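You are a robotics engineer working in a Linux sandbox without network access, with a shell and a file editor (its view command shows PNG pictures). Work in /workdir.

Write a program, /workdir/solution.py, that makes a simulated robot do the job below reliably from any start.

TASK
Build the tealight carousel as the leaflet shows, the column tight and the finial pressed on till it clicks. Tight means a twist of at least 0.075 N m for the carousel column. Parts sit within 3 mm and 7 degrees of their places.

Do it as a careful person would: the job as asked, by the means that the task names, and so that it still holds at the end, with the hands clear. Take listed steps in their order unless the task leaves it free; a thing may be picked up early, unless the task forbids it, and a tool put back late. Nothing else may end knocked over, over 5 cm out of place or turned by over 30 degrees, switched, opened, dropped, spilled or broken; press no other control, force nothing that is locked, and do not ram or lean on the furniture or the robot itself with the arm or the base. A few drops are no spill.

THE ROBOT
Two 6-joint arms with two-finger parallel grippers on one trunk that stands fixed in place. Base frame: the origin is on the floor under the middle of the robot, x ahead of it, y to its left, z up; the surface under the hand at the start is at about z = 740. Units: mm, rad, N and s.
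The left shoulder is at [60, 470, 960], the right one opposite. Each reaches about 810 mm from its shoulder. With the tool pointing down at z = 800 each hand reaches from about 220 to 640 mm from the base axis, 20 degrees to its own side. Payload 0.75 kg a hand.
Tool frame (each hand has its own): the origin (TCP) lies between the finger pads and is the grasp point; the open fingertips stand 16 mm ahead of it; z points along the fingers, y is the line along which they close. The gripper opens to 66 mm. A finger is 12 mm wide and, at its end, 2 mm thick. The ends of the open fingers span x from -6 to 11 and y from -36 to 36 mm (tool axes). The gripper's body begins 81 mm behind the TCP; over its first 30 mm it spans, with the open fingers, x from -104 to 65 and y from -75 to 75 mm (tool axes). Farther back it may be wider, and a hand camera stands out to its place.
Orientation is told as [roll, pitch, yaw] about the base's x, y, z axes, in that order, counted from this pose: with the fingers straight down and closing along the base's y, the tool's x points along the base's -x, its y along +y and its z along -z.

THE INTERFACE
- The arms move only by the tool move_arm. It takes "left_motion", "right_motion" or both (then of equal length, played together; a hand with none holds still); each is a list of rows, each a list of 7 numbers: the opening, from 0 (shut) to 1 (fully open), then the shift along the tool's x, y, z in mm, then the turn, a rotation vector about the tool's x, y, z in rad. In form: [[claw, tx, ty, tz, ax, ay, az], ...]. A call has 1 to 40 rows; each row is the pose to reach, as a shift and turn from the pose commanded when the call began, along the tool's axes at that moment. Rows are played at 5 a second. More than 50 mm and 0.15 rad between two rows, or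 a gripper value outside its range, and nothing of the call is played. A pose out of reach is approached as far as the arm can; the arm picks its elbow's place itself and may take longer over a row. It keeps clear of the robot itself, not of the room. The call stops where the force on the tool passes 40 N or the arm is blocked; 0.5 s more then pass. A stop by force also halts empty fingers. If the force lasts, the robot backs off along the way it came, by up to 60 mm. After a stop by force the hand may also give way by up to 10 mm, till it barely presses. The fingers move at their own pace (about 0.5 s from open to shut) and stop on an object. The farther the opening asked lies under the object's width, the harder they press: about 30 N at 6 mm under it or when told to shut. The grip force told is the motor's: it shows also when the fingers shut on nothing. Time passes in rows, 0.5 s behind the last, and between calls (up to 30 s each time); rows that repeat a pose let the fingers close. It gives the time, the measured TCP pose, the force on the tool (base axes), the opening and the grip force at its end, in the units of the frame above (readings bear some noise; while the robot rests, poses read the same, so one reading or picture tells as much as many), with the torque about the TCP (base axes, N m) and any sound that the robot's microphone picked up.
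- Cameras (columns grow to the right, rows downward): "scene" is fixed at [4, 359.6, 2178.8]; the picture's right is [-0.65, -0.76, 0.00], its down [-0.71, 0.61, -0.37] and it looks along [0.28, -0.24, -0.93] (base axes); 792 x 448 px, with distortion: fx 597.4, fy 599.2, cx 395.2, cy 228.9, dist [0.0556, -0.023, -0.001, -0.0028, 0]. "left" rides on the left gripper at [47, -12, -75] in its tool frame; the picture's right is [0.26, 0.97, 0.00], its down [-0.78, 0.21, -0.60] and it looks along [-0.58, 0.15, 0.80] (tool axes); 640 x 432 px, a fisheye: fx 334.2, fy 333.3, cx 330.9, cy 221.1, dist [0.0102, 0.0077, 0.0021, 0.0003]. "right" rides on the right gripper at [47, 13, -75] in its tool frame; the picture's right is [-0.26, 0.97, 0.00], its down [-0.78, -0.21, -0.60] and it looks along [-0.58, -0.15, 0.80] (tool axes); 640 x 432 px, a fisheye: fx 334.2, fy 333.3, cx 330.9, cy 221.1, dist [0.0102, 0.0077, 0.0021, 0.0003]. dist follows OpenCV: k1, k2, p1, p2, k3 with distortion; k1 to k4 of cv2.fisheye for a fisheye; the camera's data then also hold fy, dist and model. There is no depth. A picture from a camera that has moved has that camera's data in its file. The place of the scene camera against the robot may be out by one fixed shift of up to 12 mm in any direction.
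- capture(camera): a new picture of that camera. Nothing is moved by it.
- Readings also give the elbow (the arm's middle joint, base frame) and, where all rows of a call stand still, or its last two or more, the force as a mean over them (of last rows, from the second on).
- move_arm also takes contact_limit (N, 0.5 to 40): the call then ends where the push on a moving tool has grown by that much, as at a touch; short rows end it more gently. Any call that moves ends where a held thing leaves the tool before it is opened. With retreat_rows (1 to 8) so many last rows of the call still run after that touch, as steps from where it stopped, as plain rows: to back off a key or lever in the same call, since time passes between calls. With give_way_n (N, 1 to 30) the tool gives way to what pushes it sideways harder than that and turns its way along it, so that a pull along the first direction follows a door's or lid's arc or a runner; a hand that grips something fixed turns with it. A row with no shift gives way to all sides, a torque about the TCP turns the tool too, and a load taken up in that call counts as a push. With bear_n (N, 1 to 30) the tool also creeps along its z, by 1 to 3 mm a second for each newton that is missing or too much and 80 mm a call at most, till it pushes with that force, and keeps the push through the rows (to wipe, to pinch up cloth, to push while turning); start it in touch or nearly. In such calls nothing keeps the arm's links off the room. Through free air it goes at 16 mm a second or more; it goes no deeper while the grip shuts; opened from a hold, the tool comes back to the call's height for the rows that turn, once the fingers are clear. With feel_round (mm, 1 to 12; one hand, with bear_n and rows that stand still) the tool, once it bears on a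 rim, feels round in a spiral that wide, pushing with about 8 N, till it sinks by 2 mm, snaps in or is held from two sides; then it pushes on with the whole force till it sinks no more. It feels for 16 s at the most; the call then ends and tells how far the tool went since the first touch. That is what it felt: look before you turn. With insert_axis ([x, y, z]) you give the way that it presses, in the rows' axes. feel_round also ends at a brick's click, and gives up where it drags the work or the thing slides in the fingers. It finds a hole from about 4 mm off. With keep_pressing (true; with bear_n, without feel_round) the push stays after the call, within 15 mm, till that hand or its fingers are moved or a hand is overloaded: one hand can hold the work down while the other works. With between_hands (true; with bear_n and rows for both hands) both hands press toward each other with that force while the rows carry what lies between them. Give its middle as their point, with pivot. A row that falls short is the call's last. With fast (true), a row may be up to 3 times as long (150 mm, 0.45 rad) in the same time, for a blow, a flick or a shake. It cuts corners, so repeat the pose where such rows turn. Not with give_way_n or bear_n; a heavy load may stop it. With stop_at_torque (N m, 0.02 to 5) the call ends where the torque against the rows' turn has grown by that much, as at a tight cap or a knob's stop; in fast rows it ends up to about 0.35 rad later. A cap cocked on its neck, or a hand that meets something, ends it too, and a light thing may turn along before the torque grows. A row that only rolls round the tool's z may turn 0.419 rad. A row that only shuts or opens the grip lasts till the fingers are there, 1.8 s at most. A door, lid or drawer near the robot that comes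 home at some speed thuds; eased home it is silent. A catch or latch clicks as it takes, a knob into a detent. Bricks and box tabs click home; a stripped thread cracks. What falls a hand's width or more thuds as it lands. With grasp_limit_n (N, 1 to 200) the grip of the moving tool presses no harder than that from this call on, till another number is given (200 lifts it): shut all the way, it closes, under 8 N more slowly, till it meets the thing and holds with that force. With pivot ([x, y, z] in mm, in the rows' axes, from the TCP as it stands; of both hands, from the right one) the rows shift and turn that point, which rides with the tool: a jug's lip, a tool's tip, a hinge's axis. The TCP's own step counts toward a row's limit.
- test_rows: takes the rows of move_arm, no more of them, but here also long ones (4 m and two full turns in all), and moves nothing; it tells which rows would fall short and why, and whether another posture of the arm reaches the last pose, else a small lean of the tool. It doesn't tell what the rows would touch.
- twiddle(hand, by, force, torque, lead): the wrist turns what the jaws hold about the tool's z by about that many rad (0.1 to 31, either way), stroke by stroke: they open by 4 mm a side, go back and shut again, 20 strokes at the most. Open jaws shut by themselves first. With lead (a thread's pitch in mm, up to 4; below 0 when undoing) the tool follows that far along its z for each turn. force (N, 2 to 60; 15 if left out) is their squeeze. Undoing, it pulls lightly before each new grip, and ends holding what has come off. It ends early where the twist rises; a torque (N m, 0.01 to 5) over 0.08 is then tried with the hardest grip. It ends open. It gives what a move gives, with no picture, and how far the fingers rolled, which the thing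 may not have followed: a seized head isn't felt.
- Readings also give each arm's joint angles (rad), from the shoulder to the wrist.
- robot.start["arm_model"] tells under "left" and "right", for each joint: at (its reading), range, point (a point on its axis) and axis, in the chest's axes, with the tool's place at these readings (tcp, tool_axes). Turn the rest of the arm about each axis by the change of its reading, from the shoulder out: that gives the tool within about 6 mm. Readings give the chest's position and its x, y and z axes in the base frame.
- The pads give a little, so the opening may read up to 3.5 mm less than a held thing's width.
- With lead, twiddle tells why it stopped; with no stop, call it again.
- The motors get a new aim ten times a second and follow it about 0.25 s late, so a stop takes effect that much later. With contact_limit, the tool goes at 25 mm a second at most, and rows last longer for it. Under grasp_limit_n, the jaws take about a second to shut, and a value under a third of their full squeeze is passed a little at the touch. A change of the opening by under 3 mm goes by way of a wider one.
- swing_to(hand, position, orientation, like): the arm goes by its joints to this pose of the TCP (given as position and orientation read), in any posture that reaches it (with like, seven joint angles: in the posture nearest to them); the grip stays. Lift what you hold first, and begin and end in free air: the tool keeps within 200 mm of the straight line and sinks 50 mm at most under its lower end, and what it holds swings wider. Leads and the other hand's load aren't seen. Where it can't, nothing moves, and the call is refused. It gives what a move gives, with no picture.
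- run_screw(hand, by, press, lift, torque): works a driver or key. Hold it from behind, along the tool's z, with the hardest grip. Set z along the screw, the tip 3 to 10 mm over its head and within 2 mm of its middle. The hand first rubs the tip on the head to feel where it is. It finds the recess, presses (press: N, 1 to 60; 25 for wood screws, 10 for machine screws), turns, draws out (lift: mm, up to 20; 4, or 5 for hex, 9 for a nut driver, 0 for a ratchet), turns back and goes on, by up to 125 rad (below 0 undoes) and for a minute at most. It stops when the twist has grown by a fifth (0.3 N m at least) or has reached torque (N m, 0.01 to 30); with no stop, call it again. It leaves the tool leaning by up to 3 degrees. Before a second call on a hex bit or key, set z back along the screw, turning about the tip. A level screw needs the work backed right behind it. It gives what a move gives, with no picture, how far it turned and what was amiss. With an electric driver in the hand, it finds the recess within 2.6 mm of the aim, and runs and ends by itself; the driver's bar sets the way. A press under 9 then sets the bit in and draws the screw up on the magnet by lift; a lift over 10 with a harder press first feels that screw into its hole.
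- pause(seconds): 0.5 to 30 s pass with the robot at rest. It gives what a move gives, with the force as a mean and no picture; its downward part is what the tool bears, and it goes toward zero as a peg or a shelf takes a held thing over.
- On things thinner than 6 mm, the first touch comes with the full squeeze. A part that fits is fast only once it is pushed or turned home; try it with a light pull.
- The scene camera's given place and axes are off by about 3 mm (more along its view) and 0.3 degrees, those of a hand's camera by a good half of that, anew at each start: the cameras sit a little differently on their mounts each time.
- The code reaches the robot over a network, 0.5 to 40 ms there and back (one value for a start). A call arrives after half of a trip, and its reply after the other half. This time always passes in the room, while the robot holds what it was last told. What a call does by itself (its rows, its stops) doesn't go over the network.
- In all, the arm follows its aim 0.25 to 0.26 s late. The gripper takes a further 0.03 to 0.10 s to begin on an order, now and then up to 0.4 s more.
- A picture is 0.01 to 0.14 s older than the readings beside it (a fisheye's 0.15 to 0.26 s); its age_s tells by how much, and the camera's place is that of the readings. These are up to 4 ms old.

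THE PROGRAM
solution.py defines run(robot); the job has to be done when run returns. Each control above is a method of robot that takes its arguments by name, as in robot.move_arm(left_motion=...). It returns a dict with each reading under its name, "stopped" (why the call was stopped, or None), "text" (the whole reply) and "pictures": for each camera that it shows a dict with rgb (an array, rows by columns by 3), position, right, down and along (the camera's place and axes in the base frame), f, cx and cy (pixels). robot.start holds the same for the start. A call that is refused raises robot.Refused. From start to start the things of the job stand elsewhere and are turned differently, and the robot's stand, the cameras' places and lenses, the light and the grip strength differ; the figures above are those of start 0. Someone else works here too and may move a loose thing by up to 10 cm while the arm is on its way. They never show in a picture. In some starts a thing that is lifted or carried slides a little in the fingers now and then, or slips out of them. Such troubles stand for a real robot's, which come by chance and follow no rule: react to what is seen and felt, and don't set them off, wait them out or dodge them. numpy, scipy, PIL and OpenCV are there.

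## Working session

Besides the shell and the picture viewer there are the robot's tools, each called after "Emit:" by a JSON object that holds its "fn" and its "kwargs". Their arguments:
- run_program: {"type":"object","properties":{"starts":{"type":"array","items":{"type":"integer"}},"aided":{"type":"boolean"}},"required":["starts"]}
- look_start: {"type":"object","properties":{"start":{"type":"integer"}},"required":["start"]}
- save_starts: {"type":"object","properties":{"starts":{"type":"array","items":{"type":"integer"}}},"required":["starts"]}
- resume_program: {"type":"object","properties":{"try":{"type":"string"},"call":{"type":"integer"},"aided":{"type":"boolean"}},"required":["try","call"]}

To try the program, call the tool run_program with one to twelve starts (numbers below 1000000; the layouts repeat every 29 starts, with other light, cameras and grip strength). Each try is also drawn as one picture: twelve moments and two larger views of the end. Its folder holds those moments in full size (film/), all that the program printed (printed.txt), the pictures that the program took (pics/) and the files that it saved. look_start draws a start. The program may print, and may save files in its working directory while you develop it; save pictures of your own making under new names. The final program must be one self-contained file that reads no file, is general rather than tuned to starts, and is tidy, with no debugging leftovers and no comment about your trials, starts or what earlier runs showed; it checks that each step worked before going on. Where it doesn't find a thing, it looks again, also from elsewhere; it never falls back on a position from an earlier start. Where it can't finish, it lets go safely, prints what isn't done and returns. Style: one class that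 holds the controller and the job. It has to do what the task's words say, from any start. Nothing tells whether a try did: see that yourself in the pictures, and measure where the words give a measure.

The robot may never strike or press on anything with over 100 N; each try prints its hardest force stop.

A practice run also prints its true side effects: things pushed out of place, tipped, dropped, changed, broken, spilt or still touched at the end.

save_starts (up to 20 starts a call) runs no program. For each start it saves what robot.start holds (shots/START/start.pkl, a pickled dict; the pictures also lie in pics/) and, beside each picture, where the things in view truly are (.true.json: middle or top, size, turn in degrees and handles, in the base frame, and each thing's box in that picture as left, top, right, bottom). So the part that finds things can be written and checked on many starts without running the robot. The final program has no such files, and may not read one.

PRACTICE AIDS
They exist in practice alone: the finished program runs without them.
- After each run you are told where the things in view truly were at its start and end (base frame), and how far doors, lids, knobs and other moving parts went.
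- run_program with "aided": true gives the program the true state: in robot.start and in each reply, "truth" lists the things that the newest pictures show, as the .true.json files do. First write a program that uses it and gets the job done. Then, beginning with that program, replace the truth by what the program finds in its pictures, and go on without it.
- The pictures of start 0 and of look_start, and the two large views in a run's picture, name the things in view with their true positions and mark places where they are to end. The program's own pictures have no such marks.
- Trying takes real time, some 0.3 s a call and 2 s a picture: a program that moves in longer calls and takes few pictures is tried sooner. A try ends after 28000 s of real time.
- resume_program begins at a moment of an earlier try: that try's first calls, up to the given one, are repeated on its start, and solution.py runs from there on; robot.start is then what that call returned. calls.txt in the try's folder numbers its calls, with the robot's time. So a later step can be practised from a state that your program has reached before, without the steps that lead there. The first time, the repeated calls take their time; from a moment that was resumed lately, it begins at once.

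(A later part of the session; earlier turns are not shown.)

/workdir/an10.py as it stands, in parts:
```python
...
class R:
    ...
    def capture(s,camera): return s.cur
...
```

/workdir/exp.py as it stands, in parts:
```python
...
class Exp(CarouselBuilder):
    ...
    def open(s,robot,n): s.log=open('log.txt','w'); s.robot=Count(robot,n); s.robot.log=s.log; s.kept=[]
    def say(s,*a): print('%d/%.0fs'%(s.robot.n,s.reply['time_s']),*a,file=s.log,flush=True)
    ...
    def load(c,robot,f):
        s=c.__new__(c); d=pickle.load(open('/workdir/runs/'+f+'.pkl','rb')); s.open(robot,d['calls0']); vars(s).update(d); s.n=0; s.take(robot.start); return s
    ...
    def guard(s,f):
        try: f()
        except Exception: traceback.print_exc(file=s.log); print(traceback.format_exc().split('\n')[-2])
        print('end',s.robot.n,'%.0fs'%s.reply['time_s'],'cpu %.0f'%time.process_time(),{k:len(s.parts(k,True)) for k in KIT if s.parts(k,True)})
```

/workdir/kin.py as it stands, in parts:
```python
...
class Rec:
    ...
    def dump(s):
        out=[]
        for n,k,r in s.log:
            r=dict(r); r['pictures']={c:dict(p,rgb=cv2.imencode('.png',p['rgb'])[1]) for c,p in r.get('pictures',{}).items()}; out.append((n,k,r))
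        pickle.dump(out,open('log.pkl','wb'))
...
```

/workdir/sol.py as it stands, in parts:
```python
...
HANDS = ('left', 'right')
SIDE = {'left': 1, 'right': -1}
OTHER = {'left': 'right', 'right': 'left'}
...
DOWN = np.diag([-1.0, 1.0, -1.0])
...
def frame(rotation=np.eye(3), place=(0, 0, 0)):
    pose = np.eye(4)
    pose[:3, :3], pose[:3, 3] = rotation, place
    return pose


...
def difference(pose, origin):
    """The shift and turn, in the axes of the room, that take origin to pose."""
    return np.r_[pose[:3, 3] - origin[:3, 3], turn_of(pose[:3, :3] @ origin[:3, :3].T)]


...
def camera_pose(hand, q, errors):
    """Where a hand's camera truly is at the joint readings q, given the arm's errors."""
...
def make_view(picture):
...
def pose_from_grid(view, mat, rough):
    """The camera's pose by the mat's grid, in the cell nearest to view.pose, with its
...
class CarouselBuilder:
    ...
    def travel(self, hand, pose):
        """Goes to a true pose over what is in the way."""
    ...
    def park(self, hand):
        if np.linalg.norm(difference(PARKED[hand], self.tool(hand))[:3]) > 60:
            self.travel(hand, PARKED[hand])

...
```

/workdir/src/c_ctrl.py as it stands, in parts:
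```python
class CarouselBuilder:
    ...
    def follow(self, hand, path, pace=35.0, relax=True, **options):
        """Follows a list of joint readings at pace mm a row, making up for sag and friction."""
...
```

```bash
cd /workdir && cat src/e_hand.py src/f_job.py; ls runs; ls shots | head -40
```

```text
    # ----------------------------------------------------------------- handling
    def lose(self, thing, why):
        """Looks for a thing that is not where it was believed to be, and ends the step."""
        if thing.kind == 'base' and thing.fitted:
            self.find_carousel()
        else:
            self.search(self.forget(thing))
        raise Trouble(why)

    def close_in(self, pick):
        """Brings the open fingers round a thing, after a look at whether it is still there."""
        hand, thing, arm = pick.hand, pick.thing, self.arms[pick.hand]
        self.park(OTHER[hand])
        arm.claw = pick.opening / FULL_OPENING
        planned = thing.pose @ pick.held_at
        self.travel(hand, planned @ shift(z=-pick.grasp.approach))
        if not self.confirm(thing, self.look(hand)):
            self.lose(thing, f'the {thing.kind} is no longer there')
        pose = thing.pose @ pick.held_at
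        if np.linalg.norm(difference(pose, planned) * [1, 1, 1, 40, 40, 40]) > 8:
            raise Trouble(f'the {thing.kind} has moved')
        for back, within in ((pick.grasp.approach - 28, 1.2), (0, .8)):
            if back > 0:
                self.move(hand, pose @ shift(z=-back - 5), 12, relax=False)
            self.settle(hand, pose @ shift(z=-back), TIP, pose[:3, 2], within, 4)
        if np.linalg.norm(carry(pose, TIP) - carry(self.tool(hand), TIP)) > 3:
            self.back_off(hand, pick.grasp.approach)
            raise Trouble(f'the fingers do not get round the {thing.kind}')

    def grab(self, pick):
        """Takes hold of a thing."""
        hand, thing, arm = pick.hand, pick.thing, self.arms[pick.hand]
        self.close_in(pick)
        self.set_claw(hand, 0)
        if not self.holds(hand, pick.grasp):
            self.set_claw(hand, pick.opening)
            self.back_off(hand, pick.grasp.approach)
            self.lose(thing, f'the fingers missed the {thing.kind}')
        seen = inverse(self.tool(hand)) @ thing.pose @ pick.held_at
        pinched = carry(seen, TIP - 4 * UP) * [1, 0, 1]
        arm.grip = about(TIP - 4 * UP, rot_y(turn_of(seen[:3, :3])[1])[None], pinched)[0] @ inverse(pick.held_at)
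        arm.load, arm.grasp, thing.hand = thing, pick.grasp, hand

    def holds(self, hand, grasp):
        """Whether the shut fingers stand as far apart as a grasp needs."""
        return min(grasp.width - 4, 3 if grasp.cost else 99) < self.arms[hand].width < grasp.width + 2.5

    def lift(self, hand):
        """Lifts what a hand has taken and looks how it lies in the fingers."""
        self.move(hand, shift(z=28) @ self.tool(hand), 10)
        self.check_load(hand)

    def check_load(self, hand):
        """A picture that shows a hand's load in its fingers."""
        arm = self.arms[hand]
        if self.holds(hand, arm.grasp):
            view = self.look(hand)
            if self.confirm_load(hand, view):
                return view
            raise Trouble(f'the {arm.load.kind} has shifted in the fingers')
        raise Trouble(f'the {arm.load.kind} has slipped')

    def back_off(self, hand, distance):
        """Draws a hand back along its fingers, as far as it reaches."""
        for share in (1, .6, .3):
            path = self.line(hand, self.tool(hand) @ shift(z=-distance * share))
            if path:
                self.follow(hand, path, 10)
                return

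    def release(self, hand):
        """Opens the fingers as far as there is room and draws them away."""
        arm = self.arms[hand]
        thing = arm.load
        self.relax(hand)
        thing.pose = self.pose_of(thing)
        opening = self.opening_for(hand, self.tool(hand), arm.grasp.width,
                                   near(self.obstacles(), thing.pose, 250))[1]
        arm.load = thing.hand = None
        self.set_claw(hand, min(opening, arm.grasp.width + 14))
        self.back_off(hand, arm.grasp.approach)

    def lay_down(self, hand, goals, later=0.0):
        """Lays a hand's load down at the best of the poses goals, and looks how it lies."""
        arm = self.arms[hand]
        thing = arm.load
        goal = self.best_setting(hand, arm.grip, arm.width, goals, 10, self.obstacles(), later)[1]
        if goal is None:
            raise Trouble(f'there is no place for the {thing.kind}')
        pose = goal @ inverse(arm.grip)
        self.travel(hand, shift(z=25) @ pose)
        self.move(hand, shift(z=-1) @ pose, 5, relax=False)
        self.release(hand)
        self.search(self.forget(thing))

    def press_down(self, hand, pose, point, entry, force):
        """Lowers a hand's load, guiding its point, into an opening that begins entry mm over
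        where the tool has this pose, till the arm leans on it with about force N."""
        held_back = 0.0
        for _ in range(24):
            left, sideways = self.miss(hand, pose, point, -UP)
            if left < entry - 2.5:
                pose = shift(*-sideways) @ pose
            step = 2.5 if left > entry - 3 or held_back else np.clip(left, 2, 8)
            if not self.creep(hand, pose, point, -UP, step):
                break
            sunk = left - self.miss(hand, pose, point, -UP)[0]
            held_back = held_back + step - sunk if sunk < .6 * step else 0
            if held_back > force or left - sunk < -2.5:
                break
        return self.miss(hand, pose, point, -UP)[0]

    def confirm_host(self, kind, view):
        """Corrects the poses of the carousel and of the part that takes one of this kind."""
        base, host = self.parts('base')[0], self.parts(SEATS[kind].host)[0]
        if not self.confirm(base, view, LEVEL):
            self.lose(base, 'the carousel has been moved')
        if host is not base:
            self.confirm(host, view, ON_AXIS, (5, 3, 2, 2))

    def fit(self, hand):
        """Puts a hand's load in its place in the carousel and keeps holding it there."""
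        arm = self.arms[hand]
        kind, seat = arm.load.kind, SEATS[arm.load.kind]
        host = self.parts(seat.host)[0]
        cost, goal = self.best_setting(hand, arm.grip, arm.width, self.free_seats(kind), seat.over, self.obstacles())
        if cost > 45:
            raise Trouble(f'the {kind} cannot be fitted as it is held')
        place = inverse(host.pose) @ goal

        def tool(height):
            return shift(z=height) @ host.pose @ place @ inverse(arm.grip)

        def come_to(height, within, tries):
            self.settle(hand, tool(height), carry(arm.grip, seat.point), -UP, within, tries)

        self.travel(hand, tool(seat.over + 18))
        self.confirm_host(kind, self.check_load(hand))
        if seat.over > seat.entry:
            self.move(hand, tool(seat.over + 8), 6, relax=False)
            come_to(seat.over + 3, 1.2, 4)
        for attempt in range(3):
            self.move(hand, tool(seat.entry + 8), 6, relax=False)
            come_to(seat.entry + 3.5, .7, 4)
            self.confirm_host(kind, self.check_load(hand))
            come_to(seat.entry + 1.5, .4, 5)
            left = self.press_down(hand, tool(0), carry(arm.grip, seat.point), seat.entry, seat.force + 2 * attempt)
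            if left < seat.slack:
                return host.pose @ place
            self.move(hand, shift(z=seat.entry + 10 - left) @ self.tool(hand), 6)
        raise Trouble(f'the {kind} does not go in')

    # ------------------------------------------------------------------ the job
    def build(self):
        for hand in HANDS:
            self.swing(hand, arm_joints(hand, PARKED[hand]))
        self.search()
        self.persist(self.place_base)
        self.go_on()

    def go_on(self):
        for kind in SEATS:
            while len(self.parts(kind, True)) < KIT[kind]:
                self.persist(self.add, kind)
            if kind == 'column' and not self.tight:
                self.persist(self.tighten)
        for hand in HANDS:
            self.park(hand)

    def persist(self, step, *arguments):
        """Does a step, anew after each trouble, till it tells that it is done."""
        for attempt in range(10):
            try:
                if step(*arguments, attempt):
                    return
            except Trouble as trouble:
                print(f'Trying again: {trouble}.')
                self.recover()
        raise Trouble('no try worked')

    def recover(self):
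        """Empties the hands after a trouble, and finds what has been lost."""
        for hand, arm in self.arms.items():
            if arm.load and self.holds(hand, arm.grasp):
                kind = arm.load.kind
                spots = self.free_spots(SHAPES[kind].radius, ())
                self.lay_down(hand, (spots[:, None] @ turns(12) @ RESTS[kind][0][0]).reshape(-1, 4, 4))
            elif arm.load:
                self.search(self.forget(arm.load))

    def place_base(self, attempt):
        """Slides the base by its stud to where the hands can work on it."""
        if not self.parts('base'):
            self.search()
            return False
        base = self.parts('base')[0]
        goal, in_the_way = self.base_goal(base)
        way = goal - base.pose[:2, 3]
        if np.linalg.norm(way) < 9:
            base.fitted = True
            return True
        for thing in in_the_way:
            kept_free = [(goal - way * share, 105) for share in (0, .5, 1)]
            uses = {hand: [Record(grasp=grasp, cost=0.0) for grasp in GRASPS[thing.kind][0] if grasp.fits]
                    for hand in HANDS}
            pick = self.best_pick([thing], self.relays(thing.kind, uses, kept_free))
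            self.grab(pick)
            self.lift(pick.hand)
            self.lay_down(pick.hand, pick.use.goals, pick.use.later)
        moved, points = shift(*way) @ base.pose @ turns(24), self.obstacles([base])
        pick = self.best_pick([base], {hand: [Record(grasp=grasp, cost=self.best_setting(
            hand, inverse(grasp.pose), grasp.width, moved, 0, points)[0]) for grasp in GRASPS['base'][0] if grasp.fits]
            for hand in HANDS})
        self.grab(pick)
        self.move(pick.hand, shift(*(way + 4 * unit(way))) @ self.tool(pick.hand), 6)
        self.release(pick.hand)
        base.pose = frame(rot_z(np.arctan2(base.pose[1, 0], base.pose[0, 0])), [*base.pose[:2, 3], MAT_Z])
        if not self.confirm(base, self.look(pick.hand), LEVEL * 2, (20, 14, 8, 5, 3, 2)):
            self.lose(base, 'the base has not come along')
        base.fitted = np.linalg.norm(goal - base.pose[:2, 3]) < 12
        return base.fitted

    def add(self, kind, attempt):
        """Fits one more part of a kind, or else lays one down so that it can be fitted."""
        if kind in self.missing() and not self.parts(kind, False):
            self.search()
        pick = self.plan_pick(kind, 16 + 8 * attempt)
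        hand, thing = pick.hand, pick.thing
        self.grab(pick)
        self.lift(hand)
        if pick.use.goals is not None:
            self.lay_down(hand, pick.use.goals, pick.use.later)
            return False
        seat = self.fit(hand)
        self.release(hand)
        thing.pose = seat
        self.check_seat(thing, self.look(hand))
        return True

    def check_seat(self, thing, view):
        seat = thing.pose
        if not self.confirm(thing, view, SEATED):
            self.lose(thing, f'the {thing.kind} is not in its place')
        thing.pose, thing.fitted = frame(rot_z(np.arctan2(thing.pose[1, 0], thing.pose[0, 0])), seat[:3, 3]), True

    def tighten(self, attempt):
        """Screws the column on from straight above."""
        column, base = self.parts('column')[0], self.parts('base')[0]
        straight = Record(grasp=next(grasp for grasp in GRASPS['column'][0] if grasp.fits), cost=0.0)
        pick = self.best_pick([column], {hand: [straight] for hand in HANDS})
        hand = pick.hand
        self.close_in(pick)
        self.take(self.robot.twiddle(hand=hand, by=25, force=15, torque=.12, lead=1.25))
        self.guess_aim(hand)
        self.arms[hand].claw = self.arms[hand].width / FULL_OPENING
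        self.back_off(hand, pick.grasp.approach)
        self.confirm(base, self.look(hand), LEVEL)
        self.tight = True
        return True

    def find_carousel(self):
        """Finds the base again, with all that is fitted to it."""
        base, views = self.parts('base')[0], []
        built = [thing for thing in self.things if thing.fitted]
        self.things = [thing for thing in self.things if not thing.fitted]
        try:
            for _ in range(4):
                views += self.view_of(base.pose[:3, 3], 330, views)
                found = len(views) > 1 and self.find('base', views, base.pose[:3, 3], 130)
                if found:
                    break
            else:
                raise Trouble('the carousel is not found')
        finally:
            self.things += built
        turned = turn_of(found.pose[:3, :3] @ base.pose[:3, :3].T)[2]
        self.put_at(base, frame(rot_z(wrap(turned, np.pi / 2)) @ base.pose[:3, :3], [*found.pose[:2, 3], MAT_Z]))


def run(robot):
    CarouselBuilder(robot).build()
002_start1
004_start0
005_start0
005_start12
005_start5
005_start8
006_start0
007_start0
008_start0
008_start1
008_start10
008_start11
008_start2
008_start3
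008_start4
008_start5
008_start6
008_start7
008_start8
008_start9
009_start0
010_start0
011_start0
012_start0
013_start0
014_start0
015_start0
016_start0
016_start6
017_start0
018_start0
0
1
10
11
12
13
14
15
16
17
18
19
2
20
21
22
23
24
25
26
27
28
29
3
30
31
4
5
6
7
8
9
```

View /workdir/start0/pics/000_scene.png

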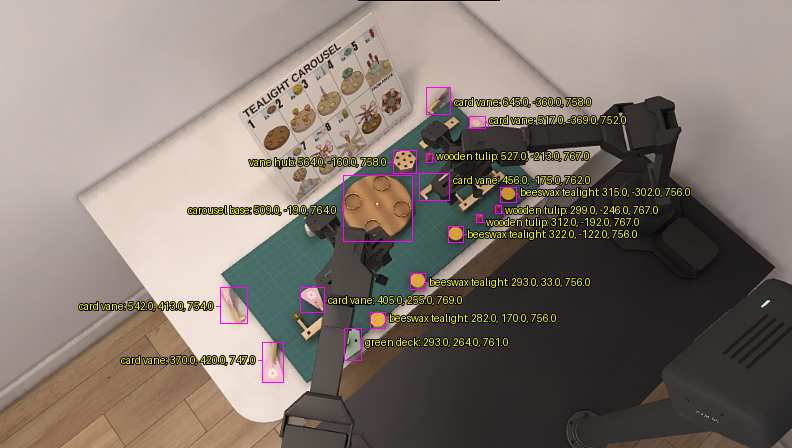

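```bash
cd /workdir && cat runs/018_start0/log.txt | cut -c1-220; ls v | head -80; cat vw.py; cat om.py
```

```text
223/276s PICK column right lean 0 w14 cost 2.0 open 28 [399.  -4. 774.] roll 0 
227/289s   see column  [-1.934  0.472 -0.     0.     0.     0.035] t0.54 a0.85 s0.36 n191 [o0]
232/293s    settle False 4 2.9 1.0 turn [-0.469  0.138  0.105]
235/297s    settle True 3 0.4 0.1 turn [-0.582  0.385  0.04 ]
235/297s   at [-0.196 -0.208  0.335  0.582 -0.385 -0.04 ]
236/298s MARK m7 round
237/299s shut 12.3 [-2.1 -0.3 99.6]
238/302s   q6 -1.31 lag 7.2 0.09 [3.5 6.9 0.9] [-2.8  0.2 99.4]
239/305s   q6 -0.02 lag 12.1 0.12 [2.  3.3 0.5] [-1.6  1.  99.2]
240/308s   q6 1.28 lag 8.6 0.11 [-3.2 -2.   0.6] [-1.3  0.3 99. ]
241/310s   q6 2.58 lag 9.1 0.09 [4.  4.3 0.6] [-2.  -0.8 98.8]
246/320s   (off grid) 
246/320s   see base  [-1.915 -1.038  0.    -0.    -0.    -5.773] t0.80 a0.78 s0.89 n103 [o1]
246/320s   see column NO [ 1.071 -0.612 -0.471  0.122  0.314  5.103] t0.18 a0.61 s0.06 n189 [o2]
246/320s column z 773.6990679767549
246/320s MARK m8 stroke
247/322s shut 12.3 [-0.1 -0.  99.7]
248/324s   q6 -1.31 lag 10.1 0.09 [2.6 2.4 0.9] [-0.2  0.6 99.5]
249/327s   q6 -0.02 lag 15.7 0.1 [ 2.9  4.1 -0.2] [ 0.7  1.3 99.3]
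250/329s   q6 1.29 lag 13.6 0.09 [-3.5 -4.  -0.1] [ 0.9  0.7 99.2]
251/332s   q6 2.59 lag 14.3 0.11 [ 1.9  3.6 -0.5] [-0.2  0.  98.9]
256/342s   (off grid) 440.3473661766931
256/342s   see base  [-0.138  0.648  0.    -0.    -0.    -2.474] t0.87 a0.90 s0.92 n88 [o3]
256/342s   see column NO [ 1.813 -0.741 -1.221  0.09   0.238 -6.325] t0.29 a0.82 s0.11 n192 [o4]
256/342s column z 773.6992366650895
256/342s MARK m9 stroke
257/344s shut 12.5 [  0.2  -0.7 101.3]
258/347s   q6 -1.31 lag 6.7 0.09 [1.6 1.8 2.8] [  0.1  -0.5 100.6]
259/350s   q6 -0.01 lag 10.1 0.1 [-0.7  0.6  0.8] [  0.4   0.6 100.6]
260/352s   q6 1.29 lag 8.6 0.12 [4.6 5.7 1. ] [  0.7   0.9 100.4]
261/355s   q6 2.59 lag 12.7 0.06 [-2.7 -3.3  0.1] [ -0.2  -0.4 100.3]
266/365s   (off grid) 602.4777829353847
266/365s   see base  [-1.382 -0.808  0.    -0.    -0.    -1.236] t0.88 a0.90 s0.95 n90 [o5]
266/365s   see column NO [ 2.191 -0.783 -1.111  0.176 -0.009  5.784] t0.19 a0.77 s0.05 n187 [o6]
266/365s column z 773.6995037282022
266/365s MARK m10 stroke
267/367s shut 12.5 [  2.6   1.2 101.7]
268/370s   q6 -1.31 lag 10.9 0.12 [2.9 1.4 1.9] [  2.2  -0.1 101.4]
269/373s   q6 -0.01 lag 14.5 0.11 [4.5 5.1 1.5] [  1.8   2.1 101.2]
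270/376s   q6 1.28 lag 15.5 0.17 [3.  3.  1.1] [  1.4   2.2 101. ]
271/379s   q6 2.59 lag 14.4 0.19 [-1.5 -2.4 -0.2] [  1.7   0.9 101.1]
276/389s   (off grid) 692.6655395734846
276/389s   see base  [ 1.398 -4.232  0.     0.     0.     2.757] t0.66 a0.64 s0.74 n91 [o7]
276/389s   see column NO [ 2.179 -0.459 -0.534  0.162 -0.321  2.827] t0.05 a0.73 s0.00 n170 [o8]
276/389s column z 773.699545509522
276/389s MARK m11 stroke
277/390s shut 11.9 [  1.9   5.  102.4]
   !! 278 move_arm {'stopped': 'stopped in row 5 (right hand): the torque grew by the amount asked; the commanded pose is now the measured one', 'stopped in row 5 (right hand)': 'the torque grew by the amount asked; the 
278/393s   q6 -2.16 lag 0.0 -0.17 [-5.4 -7.4 -0.5] [  2.1   3.9 102.6]
281/396s   (surprise 366) [-0.04  -1.957 -0.245  0.051  0.016 -1.703]
281/396s   see base  [-3.325  4.402  0.     0.     0.     9.082] t0.75 a0.77 s0.80 n93 [o9]
281/396s   see column NO [ 1.662 -0.604 -1.699  0.07  -0.018 -6.362] t0.00 a0.71 s0.00 n194 [o10]
281/396s column z 773.6996106867437
281/396s MARK m12 stroke
a.png
b.png
d_plan_handover.txt
o1.txt
o2.txt
stock0.pkl
stock1.pkl
stock10.pkl
stock11.pkl
stock2.pkl
stock3.pkl
stock4.pkl
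stock5.pkl
stock6.pkl
stock7.pkl
stock8.pkl
stock9.pkl
from sol import *
import pickle
np.set_printoptions(precision=2,suppress=True,linewidth=170)
def save(f,rgb): cv2.imwrite(f,np.ascontiguousarray(rgb[:,:,::-1]))
def tile(ims,cols,f='v/a.png'):
    H=max(i.shape[0] for i in ims);W=max(i.shape[1] for i in ims)
    ims=[cv2.copyMakeBorder(i,0,H-i.shape[0],0,W-i.shape[1],cv2.BORDER_CONSTANT) for i in ims]
    while len(ims)%cols: ims.append(np.zeros_like(ims[0]))
    save(f,np.vstack([np.hstack(ims[i:i+cols]) for i in range(0,len(ims),cols)]))
def aimed(v,P,half,n=300):
    """pinhole view aimed at P, upright; returns image and a projector"""
    P=np.array(P,float); c=v.pose[:3,3]; z=unit(P-c); x=np.cross(z,UP); x=unit(x) if np.linalg.norm(x)>.05 else -v.pose[:3,0]; y=np.cross(z,x); d=np.linalg.norm(P-c)
    g=(np.arange(n)-(n-1)/2)*2*half/n; G=P+g[None,:,None]*x+g[:,None,None]*y
    uv=project(v,G).astype(np.float32); im=cv2.remap(v.rgb,uv[...,0],uv[...,1],cv2.INTER_CUBIC)
    def pr(X):
        X=np.asarray(X,float)-c; s=d/(X@z); return np.stack([X@x*s,X@y*s],-1)*n/2/half+(n-1)/2
    return im,pr
def upgrade(v):
    v.screens=[]
    return v
def ortho(v,T,a,b,s=4,tick=10,gam=1):
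    """picture resampled on the xy plane of frame T"""
    X,Y=np.meshgrid(np.arange(a[0],a[1],1/s),np.arange(b[1],b[0],-1/s)); uv=project(v,carry(T,np.stack([X,Y,0*X],-1))).astype(np.float32)
    im=cv2.remap(v.rgb,uv[...,0],uv[...,1],cv2.INTER_CUBIC); im=((im/255)**gam*255).astype(np.uint8); o=im.copy()
    for x in range(int(np.ceil(a[0]/tick))*tick,int(a[1]),tick): u=int((x-a[0])*s); cv2.line(o,(u,0),(u,9999),(0,0,255)); cv2.putText(im,str(x),(u+1,10),0,.33,(255,0,0))
    for y in range(int(np.ceil(b[0]/tick))*tick,int(b[1]),tick): u=int((b[1]-y)*s); cv2.line(o,(0,u),(9999,u),(0,0,255)); cv2.putText(im,str(y),(0,u-1),0,.33,(255,0,0))
    return cv2.addWeighted(im,.78,o,.22,0)
def overlay(v,shape,pose,half=None,n=300,extra=()):
    im,pr=aimed(v,carry(pose,shape.middle),half or shape.radius*1.2,n)
    for k,(s,p) in enumerate([(shape,pose)]+list(extra)):
        i=visible_edges(v,s,p)
        for u in pr(carry(p,s.points[i])): cv2.circle(im,(int(u[0]*16),int(u[1]*16)),12,(0,0,255) if k==0 else (255,255,0),-1,cv2.LINE_AA,4)
    return im
def load_views(f):
    d=pickle.load(open(f,'rb')); V=[]
    for x in d['views']:
        v=Record(**x); v.rgb=cv2.imdecode(v.png,1); V.append(upgrade(v))
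    d['views']=V; return d
import sys,glob,cv2,numpy as np
d=glob.glob('/workdir/runs/'+sys.argv[1])[0]; idx=[]
for a in sys.argv[2:]: idx+=range(int(a.split('-')[0]),int(a.split('-')[-1])+1)
ims=[cv2.imread(d+'/o%03d.jpg'%i) for i in idx]; ims=[i for i in ims if i is not None]; c=min(5,len(ims))
while len(ims)%c: ims.append(0*ims[0])
cv2.imwrite('/workdir/v/a.png',np.vstack([np.hstack(ims[i:i+c]) for i in range(0,len(ims),c)]))
```

```bash
cd /workdir && cat runs/016_start0/log.txt | cut -c1-200 | head -150
```

```text
31/55s survey xxxxxxxxxxxxxx
31/55s MARK m0 place_base 
31/55s PICK base right lean -24 w8 cost 2.0 open 22 [505.  -6. 748.] roll 0 
33/72s   see base  [-0.3  0.  -0.  -0.  -0.  -0.4] t0.83 a0.78 s0.93 n201 [o0]
35/74s    settle True 1 0.2 0.2 turn [-0.1 -0.1 -0.1]
37/76s    settle True 2 0.5 0.4 turn [-0.3 -0.1  0.2]
37/76s   at [-0.5 -0.1  0.3  0.3  0.1 -0.2]
43/86s   see base  [-0.   0.2  0.  -0.  -0.   0.4] t0.87 a0.83 s0.94 n202 [o1]
43/86s MARK m1 add tealight
43/86s PICK tealight right lean 0 w38 cost 4.2 open 52 [ 317. -109.  748.] roll -0 
45/89s   see tealight  [ 0.9  0.7  0.  -0.  -0.   0.6] t0.77 a0.74 s0.87 n104 [o2]
47/91s    settle True 1 0.2 0.8 turn [ 0.1 -0.2 -0.3]
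49/93s    settle True 2 0.3 0.3 turn [-0.2  0.1  0.3]
49/93s   at [-0.3 -0.2  0.3  0.2 -0.1 -0.3]
52/96s   grip  [ 0.3 -0.  -1.2 -0.1 -1.1  0. ] t0.81 a0.94 s0.77 n81 w36.3 1 [o3]
54/98s   grip  [ 0.  -0.   0.4  0.   1.4 -0. ] t0.77 a0.88 s0.75 n81 w36.3 1 [o4]
54/98s   see base  [ 0.5 -0.  -0.  -0.   0.  -0.6] t0.85 a0.80 s0.95 n178 [o5]
59/103s    settle False 4 -0.5 1.7 turn [ 0.1 -0.4  0.2]
60/103s   (surprise 58) [ 0.1 -0.7 -2.  -0.2 -0.3  0.1]
60/103s   grip  [-0.4 -0.   0.4 -0.1 -0.1  0. ] t0.78 a0.85 s0.79 n81 w36.3 1 [o6]
60/103s   see base  [ 0.   0.2 -0.  -0.   0.   0.1] t0.85 a0.80 s0.95 n166 [o7]
64/106s    settle True 4 0.8 0.3 turn [-0.  -0.   0.3]
70/110s   pressed left -1.7 5.6(0.2;2N) 3.1(0.4;2N) 1.7(0.3;3N) -1.4(0.5;3N) -1.5(0.1;7N) -1.7(0.4;9N)
74/114s   see tealight  [-0.6  0.3 -2.8 -1.9  2.9 -0.2] t0.79 a0.79 s0.87 n76 [o8]
74/114s MARK m2 add tealight
74/114s PICK tealight left lean 0 w38 cost 4.6 open 52 [288.  46. 748.] roll -0 
77/124s   see tealight  [ 1.5 -0.4  0.   0.   0.   0.1] t0.82 a0.88 s0.82 n104 [o9]
79/126s    settle True 1 0.4 0.7 turn [ 0.1  0.1 -0. ]
81/128s    settle True 2 0.6 0.3 turn [-0.   0.1 -0. ]
81/128s   at [ 0.2  0.3  0.6  0.  -0.1  0. ]
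84/130s   grip  [ 0.6  0.1 -0.7 -0.1 -0.9 -0. ] t0.73 a0.88 s0.67 n81 w36.2 1 [o10]
86/132s   grip  [-0.1  0.1  0.4 -0.2 -0.1 -0. ] t0.69 a0.86 s0.61 n81 w36.2 3 [o11]
86/132s   see base  [-0.1 -0.1 -0.  -0.   0.   0.9] t0.87 a0.83 s0.95 n169 [o12]
89/135s    settle True 2 -0.7 0.6 turn [-0.1  0.4  0. ]
90/135s   grip  [ 0.   0.1  0.1 -0.1 -0.1 -0. ] t0.72 a0.90 s0.63 n81 w36.2 1 [o13]
90/135s   see base  [ 0.  -0.1 -0.  -0.   0.   0. ] t0.87 a0.83 s0.95 n172 [o14]
95/139s    settle False 5 -1.7 1.0 turn [-0.2  0.8  0.1]
99/142s   pressed left 1.1 4.1(1.9;2N) 1.9(1.0;2N) 1.2(0.2;4N) 1.1(0.4;6N)
103/146s   see tealight  [-0.3  0.8 -0.6  2.3  4.9  0.2] t0.66 a0.56 s0.84 n103 [o15]
103/146s MARK m3 add tealight
103/146s PICK tealight right lean 0 w38 cost 5.5 open 52 [ 310. -289.  748.] roll 0 
106/153s   see tealight NO [-2.9  0.7 -0.  -0.  -0.   0.3] t0.00 a0.08 s0.00 n104 [o16]
110/160s  find tealight 2 0.71 [ 330. -339.  748.] [0. 0. 3.] [o17]
110/160s TROUBLE the tealight is no longer there
110/160s PICK tealight right lean 0 w38 cost 5.2 open 52 [ 330. -339.  748.] roll 0 
112/165s   see tealight  [ 0.2  0.2  0.  -0.   0.   0.1] t0.80 a0.82 s0.85 n104 [o18]
114/167s    settle True 1 0.5 0.6 turn [-0.   0.  -0.2]
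116/169s    settle True 2 0.5 0.8 turn [ 0.   0.  -0.3]
116/169s   at [-0.7  0.4  0.5 -0.  -0.   0.3]
119/172s   grip  [ 0.2 -0.  -0.3 -0.  -1.4 -0. ] t0.72 a0.89 s0.65 n82 w36.3 1 [o19]
122/179s   grip  [-0.1 -0.   0.3  0.   0.  -0. ] t0.78 a0.95 s0.71 n82 w36.3 1 [o20]
122/179s   see base  [-0.3  0.3 -0.  -0.   0.  -0.6] t0.87 a0.82 s0.97 n154 [o21]
125/181s    settle True 2 -1.4 0.1 turn [-0.1  0.  -0.3]
126/181s   grip  [-0.1 -0.   0.1  0.  -0.2 -0. ] t0.78 a0.91 s0.72 n82 w36.3 1 [o22]
126/181s   see base  [ 0.   0.1 -0.   0.   0.   0.2] t0.87 a0.83 s0.96 n149 [o23]
131/185s    settle False 5 0.2 2.2 turn [-0.4  0.5  0.3]
132/186s   pressed left 7.8 7.8(1.8;2N)
136/189s    settle True 2 -0.9 0.6 turn [0.1 0.  0.1]
137/189s   grip  [-0.  0.  0.  0. -0.  0.] t0.77 a0.90 s0.72 n82 w36.3 1 [o24]
137/189s   see base  [ 0.  0. -0. -0.  0. -0.] t0.86 a0.82 s0.97 n147 [o25]
142/193s    settle False 5 1.2 1.4 turn [-0.2  0.  -0.3]
147/197s   pressed left 0.4 3.6(1.8;2N) 2.3(1.2;2N) 1.0(0.2;4N) 1.0(0.3;7N) 0.4(1.0;8N)
151/201s   see tealight  [ 0.   0.6 -4.1 -3.3 -1.3 -0.8] t0.79 a0.79 s0.88 n75 [o26]
151/201s MARK m4 add tealight
151/201s PICK tealight left lean -12 w38 cost 5.9 open 52 [277. 184. 748.] roll -0 
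155/211s   see tealight  [ 1.2  0.5  0.   0.   0.  -0.3] t0.78 a0.90 s0.74 n106 [o27]
157/213s    settle True 1 0.6 0.6 turn [-0.   0.1  0.1]
159/215s    settle True 2 0.4 0.3 turn [-0.   0.1  0.1]
159/215s   at [-0.4 -0.   0.3  0.  -0.1 -0.1]
162/218s   grip  [ 0.2  0.1 -1.1 -0.4  0.3  0.1] t0.74 a0.88 s0.69 n85 w36.4 1 [o28]
164/223s   grip  [ 0.1  0.1  0.1  0.  -1.3  0. ] t0.70 a0.89 s0.60 n85 w36.4 3 [o29]
164/223s   see base  [ 0.2 -0.3 -0.   0.   0.   0.4] t0.82 a0.76 s0.96 n98 [o30]
166/225s    settle True 1 0.4 0.5 turn [-0.2  0.3  0.2]
167/225s   grip  [-0.   0.   0.1 -0.  -0.1  0. ] t0.70 a0.90 s0.60 n86 w36.4 1 [o31]
167/225s   see base  [-0.1 -0.  -0.   0.   0.  -0. ] t0.79 a0.72 s0.96 n89 [o32]
170/228s    settle True 3 -0.9 0.1 turn [ 0.   0.1 -0.1]
174/231s   pressed left 1.5 4.3(0.3;2N) 1.7(0.2;3N) 1.6(0.6;4N) 1.5(1.0;5N)
178/235s   see tealight  [0.7 1.  0.7 2.8 1.3 0.1] t0.72 a0.69 s0.80 n104 [o33]
178/235s MARK m5 add column
178/235s PICK column left lean -24 w14 cost 3.0 open 28 [565. 163. 748.] roll 0 
180/238s   see column  [-0.2  0.2  0.   0.  -0.   2.6] t0.90 a0.92 s0.91 n194 [o34]
182/240s    settle True 1 0.6 0.7 turn [-0.2  0.2 -0.2]
186/246s    settle False 4 0.0 2.0 turn [ 0.1  0.9 -0.3]
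186/246s   at [ 1.5 -0.6  0.8 -0.1 -0.9  0.3]
189/248s   grip  [-0.6 -0.4 -0.2  0.5 -0.2  0.2] t0.80 a0.85 s0.81 n136 w12.4 1 [o35]
191/252s   grip  [-0.1  0.2  0.2 -0.  -0.2  0.2] t0.71 a0.82 s0.66 n136 w12.4 1 [o36]
191/252s   see base  [ 0.1 -0.  -0.  -0.   0.   0.3] t0.93 a0.94 s0.98 n106 [o37]
195/255s    settle True 3 -0.1 0.4 turn [ 0.1 -0.1 -0.3]
196/255s   (surprise 40) [-0.9  0.4 -2.3  0.5  0.1  0. ]
196/255s   grip  [ 0.1 -0.1 -0.1  0.1 -0.2  0.3] t0.71 a0.80 s0.67 n138 w12.4 1 [o38]
196/255s   see base  [ 0.6 -0.1 -0.   0.   0.  -0.5] t0.91 a0.93 s0.97 n101 [o39]
201/259s    settle False 5 0.8 0.5 turn [ 0.2  0.4 -0.3]
202/260s   pressed left 13.9 13.9(3.4;2N)
208/264s    settle False 4 -0.7 0.9 turn [0.  0.3 0.1]
209/264s   grip  [-0.1  0.2  0.2 -0.1 -0.5  0.3] t0.73 a0.87 s0.65 n140 w12.4 1 [o40]
209/264s   see base  [-0.5  0.1 -0.  -0.   0.   0.4] t0.88 a0.87 s0.96 n103 [o41]
214/268s    settle False 5 2.3 1.1 turn [0.1 0.5 0.5]
219/272s   pressed left 3.7 14.2(2.2;2N) 10.7(1.0;2N) 6.8(0.9;2N) 3.8(0.1;5N) 3.7(0.3;8N)
223/277s   see column  [ 0.3  0.1  2.6  0.1  0.3 -2.9] t0.80 a0.90 s0.74 n199 [o42]
223/277s MARK m6 tighten 
223/277s PICK column right lean 0 w14 cost 1.2 open 28 [399.  -4. 770.] roll 0 
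226/286s   see column  [ 0.4  1.2  0.  -0.  -0.  -0.2] t0.68 a0.92 s0.53 n177 [o43]
228/288s    settle True 1 0.7 0.2 turn [ 0.1 -0.  -0.2]
232/293s    settle False 4 0.2 0.6 turn [-0.7  0.1  0.1]
232/293s   at [-0.3 -0.7  0.3  0.7 -0.1 -0.1]
   !! 233 twiddle {'stopped': 'the arm has no room for the strokes', 'fingers rolled': 2.67, 'strokes': 5, 'text': 'fingers rolled: 2.67 | strokes: 5 | stopped: the arm has no room for the strokes'}
234/328s   see base  [ 3.4 -0.1 -0.  -0.  -0.  -4.8] t0.75 a0.68 s0.92 n74 [o44]
234/328s MARK m7 add deck
234/328s PICK deck left lean 24 w25 cost 2.2 open 39 [289. 277. 748.] roll 0 
239/341s   see deck  [ 0.1  0.1 -0.  -0.  -0.  -0. ] t0.94 a0.94 s0.97 n214 [o45]
241/343s    settle True 1 0.8 0.7 turn [-0.   0.1  0. ]
243/345s    settle True 2 0.3 0.4 turn [-0.   0.1  0. ]
243/345s   at [ 0.2 -0.5  0.1  0.  -0.1 -0. ]
246/348s   grip  [ 0.1  0.  -0.1  0.1  0.3 -0. ] t0.90 a0.92 s0.93 n143 w22.3 1 [o46]
249/355s   grip  [-0.1 -0.  -0.1  0.2  0.4 -0. ] t0.89 a0.93 s0.89 n142 w22.3 1 [o47]
249/355s   see base  [-0.1 -0.2 -0.  -0.  -0.  -5.8] t0.87 a0.97 s0.86 n78 [o48]
249/355s   see column NO [0. 0. 0. 0. 0. 0.] t0.00 a0.00 s0.00 n0 [o49]
252/358s    settle True 2 -0.3 0.7 turn [ 0.  -0.1  0.1]
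254/360s    settle True 1 -0.6 0.6 turn [-0.1 -0.2 -0.2]
255/360s   grip  [-0.  -0.   0.   0.1 -0.   0. ] t0.90 a0.95 s0.90 n142 w22.3 1 [o50]
255/360s   see base  [-0.1 -0.  -0.  -0.  -0.  -0.4] t0.91 a0.97 s0.93 n99 [o51]
255/360s   see column NO [0. 0. 0. 0. 0. 0.] t0.00 a0.00 s0.00 n0 [o52]
257/362s    settle True 2 -1.0 0.3 turn [-0.1  0.1 -0.3]
266/371s   pressed left 5.2 47.6(0.6;2N) 45.1(0.4;2N) 42.5(0.2;3N) 34.2(0.4;3N) 26.7(0.1;3N) 19.3(0.5;3N) 10.5(0.3;2N) 5.3(0.2;6N) 5.2(0.4;13N)
270/375s   see deck  [-0.4 -1.9  5.  -0.5 -0.5 -0. ] t0.88 a0.88 s0.92 n202 [o53]
270/375s MARK m8 add tulip
270/375s PICK tulip right lean 0 w15 cost 2.1 open 29 [ 308. -179.  748.] roll 0 
273/383s   see tulip  [ 0.1  0.1  0.  -0.   0.  -0.1] t0.73 a0.77 s0.76 n96 [o54]
276/386s    settle True 2 0.1 0.6 turn [-0.2 -0.1  0.1]
279/389s    settle True 3 -0.3 0.7 turn [0.  0.2 0.1]
279/389s   at [ 0.1 -0.7 -0.3 -0.  -0.2 -0.1]
282/392s   grip  [-0.3 -0.7  2.1  1.3  1.2  0. ] t0.71 a0.75 s0.74 n67 w13.5 3 [o55]
284/394s   grip  [-0.1 -0.1  0.2  0.2 -0.2 -0. ] t0.69 a0.73 s0.73 n66 w13.5 3 [o56]
284/394s   see base  [ 0.2 -0.1  0.  -0.   0.  -1.3] t0.91 a0.94 s0.95 n121 [o57]
284/394s   see deck  [ 0.1 -0.1  0.  -0.   0.   1. ] t0.73 a0.65 s0.89 n113 [o58]
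287/397s    settle True 2 -1.2 0.6 turn [-0. -0.  0.]
288/397s   grip  [ 0.1 -0.1  0.   0.1  0.2  0. ] t0.69 a0.70 s0.76 n66 w13.5 3 [o59]
288/397s   see base  [ 0. -0.  0. -0.  0.  0.] t0.93 a0.96 s0.97 n101 [o60]
288/397s   see deck  [ 0.1  0.1  0.  -0.   0.  -0.2] t0.71 a0.64 s0.86 n96 [o61]
293/401s    settle False 5 0.6 0.3 turn [ 0.1 -0.4  0.2]
295/402s   pressed left 10.6 10.9(0.4;6N) 10.6(0.8;7N)
301/408s    settle False 4 -1.0 0.8 turn [-0.1  0.3  0.2]
302/408s   grip  [ 0.   0.  -0.1 -0.1  0.   0. ] t0.71 a0.77 s0.75 n66 w13.5 3 [o62]
302/408s   see base  [ 0.   0.   0.  -0.   0.  -0.1] t0.92 a0.94 s0.98 n101 [o63]
302/408s   see deck  [ 0.3  0.9  0.  -0.   0.   0.4] t0.76 a0.71 s0.88 n98 [o64]
307/412s    settle False 5 -0.6 0.5 turn [-0.4  0.2  0.6]
312/415s   pressed left 2.7 9.8(0.5;3N) 9.8(1.5;5N) 3.2(1.0;2N) 3.1(0.1;4N) 2.7(0.8;8N)
316/420s   see tulip  [ 0.2 -1.1  1.2 -1.1  1.3  0.1] t0.74 a0.78 s0.76 n95 [o65]
316/420s MARK m9 add tulip
316/420s PICK tulip right lean -12 w15 cost 3.2 open 29 [ 523. -200.  748.] roll -0 
```

```bash
cd /workdir && cat kin.py | tail -30; ls runs/016_start0 | head -20; ls runs/016_start0/v0*.pkl | wc -l;  ls runs/016_start6/v0*.pkl | wc -l; ls runs/018_start0; du -sh runs; df -h /workdir | tail -1
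```

```text
    for n,k,r in L:
        for p in r['pictures'].values(): p['rgb']=cv2.imdecode(p['rgb'],1)
    return L
class Simple:
    def __init__(s,robot): s.robot=robot; s.r=robot.start; s.cmd={h:pose(s.r,h) for h in SIGN}; s.g={h:1.0 for h in SIGN}
    def swing(s,h,T):
        s.robot.note={h:T}
        s.r=s.robot.swing_to(hand=h,position=T[:3,3].tolist(),orientation=Rot.from_matrix(T[:3,:3]@DOWN).as_euler('xyz').tolist()); s.cmd[h]=T; return s.r
    def goq(s,qs,hold=0,step=30,**kw):
        paths={}; n=1
        for h,q in qs.items():
            q0=ik(h,s.cmd[h]); P=[fk(h,q0+(q-q0)*t) for t in np.linspace(0,1,11)]
            d=max(max(np.linalg.norm(a[:3,3]-b[:3,3])/step,Rot.from_matrix(a[:3,:3].T@b[:3,:3]).magnitude()/.13) for a,b in zip(P,P[1:]))
            n=max(n,int(np.ceil(d*10))); paths[h]=(q0,q)
        return s.play({h:[fk(h,a+(b-a)*(i+1)/n) for i in range(n)]+[fk(h,b)]*hold for h,(a,b) in paths.items()},**kw)
    def play(s,paths,**kw):
        n=len(next(iter(paths.values())))
        for i in range(0,n,20):
            arg={}
            for h,P in paths.items():
                I=np.linalg.inv(s.cmd[h]); arg[h+'_motion']=[[s.g[h],*map(float,(I@T)[:3,3]),*map(float,Rot.from_matrix((I@T)[:3,:3]).as_rotvec())] for T in P[i:i+20]]; s.cmd[h]=P[i:i+20][-1]
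            s.robot.note=dict(s.cmd)
            s.r=s.robot.move_arm(**arg,**kw)
            if s.r['stopped']: print('STOPPED',s.r['stopped'])
        return s.r
def dump_views(V,f,**extra):
    out=[]
    for v in V:
        d={k:x for k,x in vars(v).items() if k not in('tones','screens','labels','rgb')}; d['png']=cv2.imencode('.png',v.rgb)[1]; out.append(d)
    pickle.dump(dict(views=out,**extra),open(f,'wb'))
__pycache__
calls.txt
film
film.png
log.txt
m0.pkl
m1.pkl
m10.pkl
m2.pkl
m3.pkl
m4.pkl
m5.pkl
m6.pkl
m7.pkl
m8.pkl
m9.pkl
o000.jpg
o001.jpg
o002.jpg
o003.jpg
170
32
__pycache__
calls.txt
film
film.png
log.txt
m10.pkl
m11.pkl
m12.pkl
m7.pkl
m8.pkl
m9.pkl
o000.jpg
o001.jpg
o002.jpg
o003.jpg
o004.jpg
o005.jpg
o006.jpg
o007.jpg
o008.jpg
o009.jpg
o010.jpg
pics
printed.txt
sol.py
solution.py
v0227.pkl
v0246.pkl
v0256.pkl
v0266.pkl
v0276.pkl
v0281.pkl
875M	runs
/dev/vda        252G  2.5G   79G   4% /
```

```bash
cd /workdir && cat > solution.py <<'E'
import sys; sys.path.append('/workdir')
from exp import *
np.set_printoptions(precision=2)
def run(robot):
    s=Exp.load(robot,'016_start0/m6')
    def f():
        data=[]
        for h in HANDS:
            a=s.arms[h]; s.park(OTHER[h]); a.claw=1.
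            s.travel(h,frame(DOWN,[400,200*SIDE[h],880]))
            q0=a.q.copy()
            for q6 in [0,.9,1.8,2.7,1.8,.9,0,-.9,-1.8,-2.7,-1.8,-.9,0]:
                s.follow(h,[np.r_[q0[:5],q6]])
                v=make_view(s.robot.capture(camera=h)['pictures'][h]); v.pose=e=camera_pose(h,a.q,a.errors)
                r=pose_from_grid(v,s.mat,True)
                if r: s.say(h,'%.2f'%a.q[5],difference(r[0],e)*D,'%.2f'%np.trace(r[1][:3,:3])); data.append((h,a.q.copy(),r))
        pickle.dump((data,s.arms),open('sweep.pkl','wb'))
    s.guard(f)
E
```

```text
(no output)
```

Emit:
{"fn": "resume_program", "kwargs": {"try": "016_start0", "call": 223}}

```text
start 0: the program ran to its end; ended at 358 s after 55 calls; force stops 0; side effects: none; picture: runs/019_start0/film.png
truly, at the start (base frame, mm): beeswax tealight middle [293.0, 33.0, 756.0], turned 152.0 degrees; beeswax tealight middle [282.0, 170.0, 756.0], turned 135.0 degrees; beeswax tealight middle [322.0, -122.0, 756.0], turned -161.0 degrees; beeswax tealight middle [315.0, -302.0, 756.0], turned -165.0 degrees; carousel base middle [509.0, -19.0, 764.0], turned 175.0 degrees; green deck middle [293.0, 264.0, 761.0], turned -4.0 degrees; wooden tulip middle [527.0, -213.0, 767.0], turned -109.0 degrees; wooden tulip middle [299.0, -246.0, 767.0], turned 76.0 degrees; wooden tulip middle [312.0, -192.0, 767.0], turned -148.0 degrees; vane hub middle [564.0, -160.0, 758.0], turned -90.0 degrees; card vane middle [370.0, 420.0, 747.0], turned 138.0 degrees; card vane middle [405.0, 255.0, 769.0], turned 0.0 degrees; card vane middle [542.0, 413.0, 754.0], turned -13.0 degrees; card vane middle [456.0, -175.0, 762.0], turned -95.0 degrees; card vane middle [645.0, -360.0, 758.0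], turned -86.0 degrees; card vane middle [517.0, -369.0, 752.0], turned -67.0 degrees
truly, at the end (base frame, mm): beeswax tealight middle [361.0, 32.0, 778.0], turned 163.0 degrees; beeswax tealight middle [451.0, 25.0, 778.0], turned 41.0 degrees; beeswax tealight middle [353.0, -57.0, 778.0], turned 178.0 degrees; beeswax tealight middle [442.0, -65.0, 778.0], turned -38.0 degrees; carousel base middle [401.0, -17.0, 764.0], turned 175.0 degrees; green deck middle [293.0, 264.0, 761.0], turned -4.0 degrees; wooden tulip middle [527.0, -213.0, 767.0], turned -109.0 degrees; wooden tulip middle [299.0, -246.0, 767.0], turned 76.0 degrees; wooden tulip middle [312.0, -192.0, 767.0], turned -148.0 degrees; vane hub middle [564.0, -160.0, 758.0], turned -90.0 degrees; card vane middle [370.0, 420.0, 747.0], turned 138.0 degrees; card vane middle [405.0, 255.0, 769.0], turned 0.0 degrees; card vane middle [542.0, 413.0, 754.0], turned -13.0 degrees; card vane middle [456.0, -175.0, 762.0], turned -95.0 degrees; card vane middle [645.0, -360.0, 758.0], turned -86.0 degrees; card vane middle [517.0, -369.0, 752.0], turned -67.0 degrees
end 278 358s cpu 5 {'base': 1, 'tealight': 4, 'column': 1}
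```

```bash
cd /workdir && cat runs/019_start0/log.txt; cat shots/0/*.true.json | head -60
```

```text
226/281s left -0.00 [-0.07 -0.18 -0.29 -0.04 -0.02  0.  ] 0.01
228/284s left 0.90 [-0.29  0.08 -0.39 -0.01 -0.04  0.03] 0.01
230/286s left 1.80 [-0.23  0.11 -0.09  0.05 -0.03 -0.05] 0.01
232/289s left 2.70 [-0.18  0.62  0.15  0.04 -0.1   0.02] 0.05
234/292s left 1.80 [-0.1   0.2  -0.03  0.03 -0.    0.03] 0.01
236/295s left 0.90 [-0.18  0.17 -0.06 -0.01  0.05  0.02] 0.02
238/298s left 0.00 [-0.13  0.04 -0.01 -0.08 -0.02  0.03] 0.01
240/301s left -0.90 [-0.29 -0.08 -0.31 -0.05 -0.05 -0.02] 0.01
242/304s left -1.80 [-0.15  0.02 -0.37  0.01 -0.11 -0.02] 0.02
244/307s left -2.70 [-0.14  0.29 -0.06  0.03 -0.08  0.04] 0.02
246/309s left -1.80 [ 0.06  0.26  0.   -0.05 -0.15 -0.02] 0.02
248/312s left -0.90 [ 0.    0.22  0.04 -0.13 -0.05 -0.  ] 0.01
250/315s left -0.00 [ 0.13  0.07  0.2  -0.02  0.04  0.05] 0.01
254/324s right 0.00 [-0.12  0.3   0.3  -0.02  0.08  0.14] 0.02
256/327s right 0.90 [-0.39  0.25  0.15 -0.05 -0.02  0.06] 0.02
258/330s right 1.79 [-0.2   0.39 -0.13 -0.11 -0.05 -0.04] 0.03
260/332s right 2.70 [-0.26  0.13  0.19  0.08 -0.11 -0.01] 0.02
262/335s right 1.80 [-0.37  0.23 -0.11 -0.05 -0.08  0.  ] 0.03
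264/338s right 0.90 [-0.23  0.11 -0.01 -0.05 -0.11  0.  ] 0.02
266/341s right 0.00 [-0.11 -0.02  0.18 -0.18 -0.13 -0.01] 0.02
268/344s right -0.90 [ 0.25  0.32  0.56 -0.13 -0.02  0.04] 0.02
270/347s right -1.80 [ 0.46  0.07  0.4  -0.17 -0.17  0.19] 0.02
272/350s right -2.70 [ 0.22  0.34  0.42  0.22 -0.26 -0.03] 0.04
274/352s right -1.80 [ 0.27  0.35 -0.06  0.1   0.03  0.01] 0.02
276/355s right -0.90 [ 0.73  0.32  0.03  0.08 -0.22  0.13] 0.02
278/358s right -0.01 [ 0.08  0.42 -0.12 -0.03 -0.15 -0.03] 0.02cat: 'shots/0/*.true.json': No such file or directory
```

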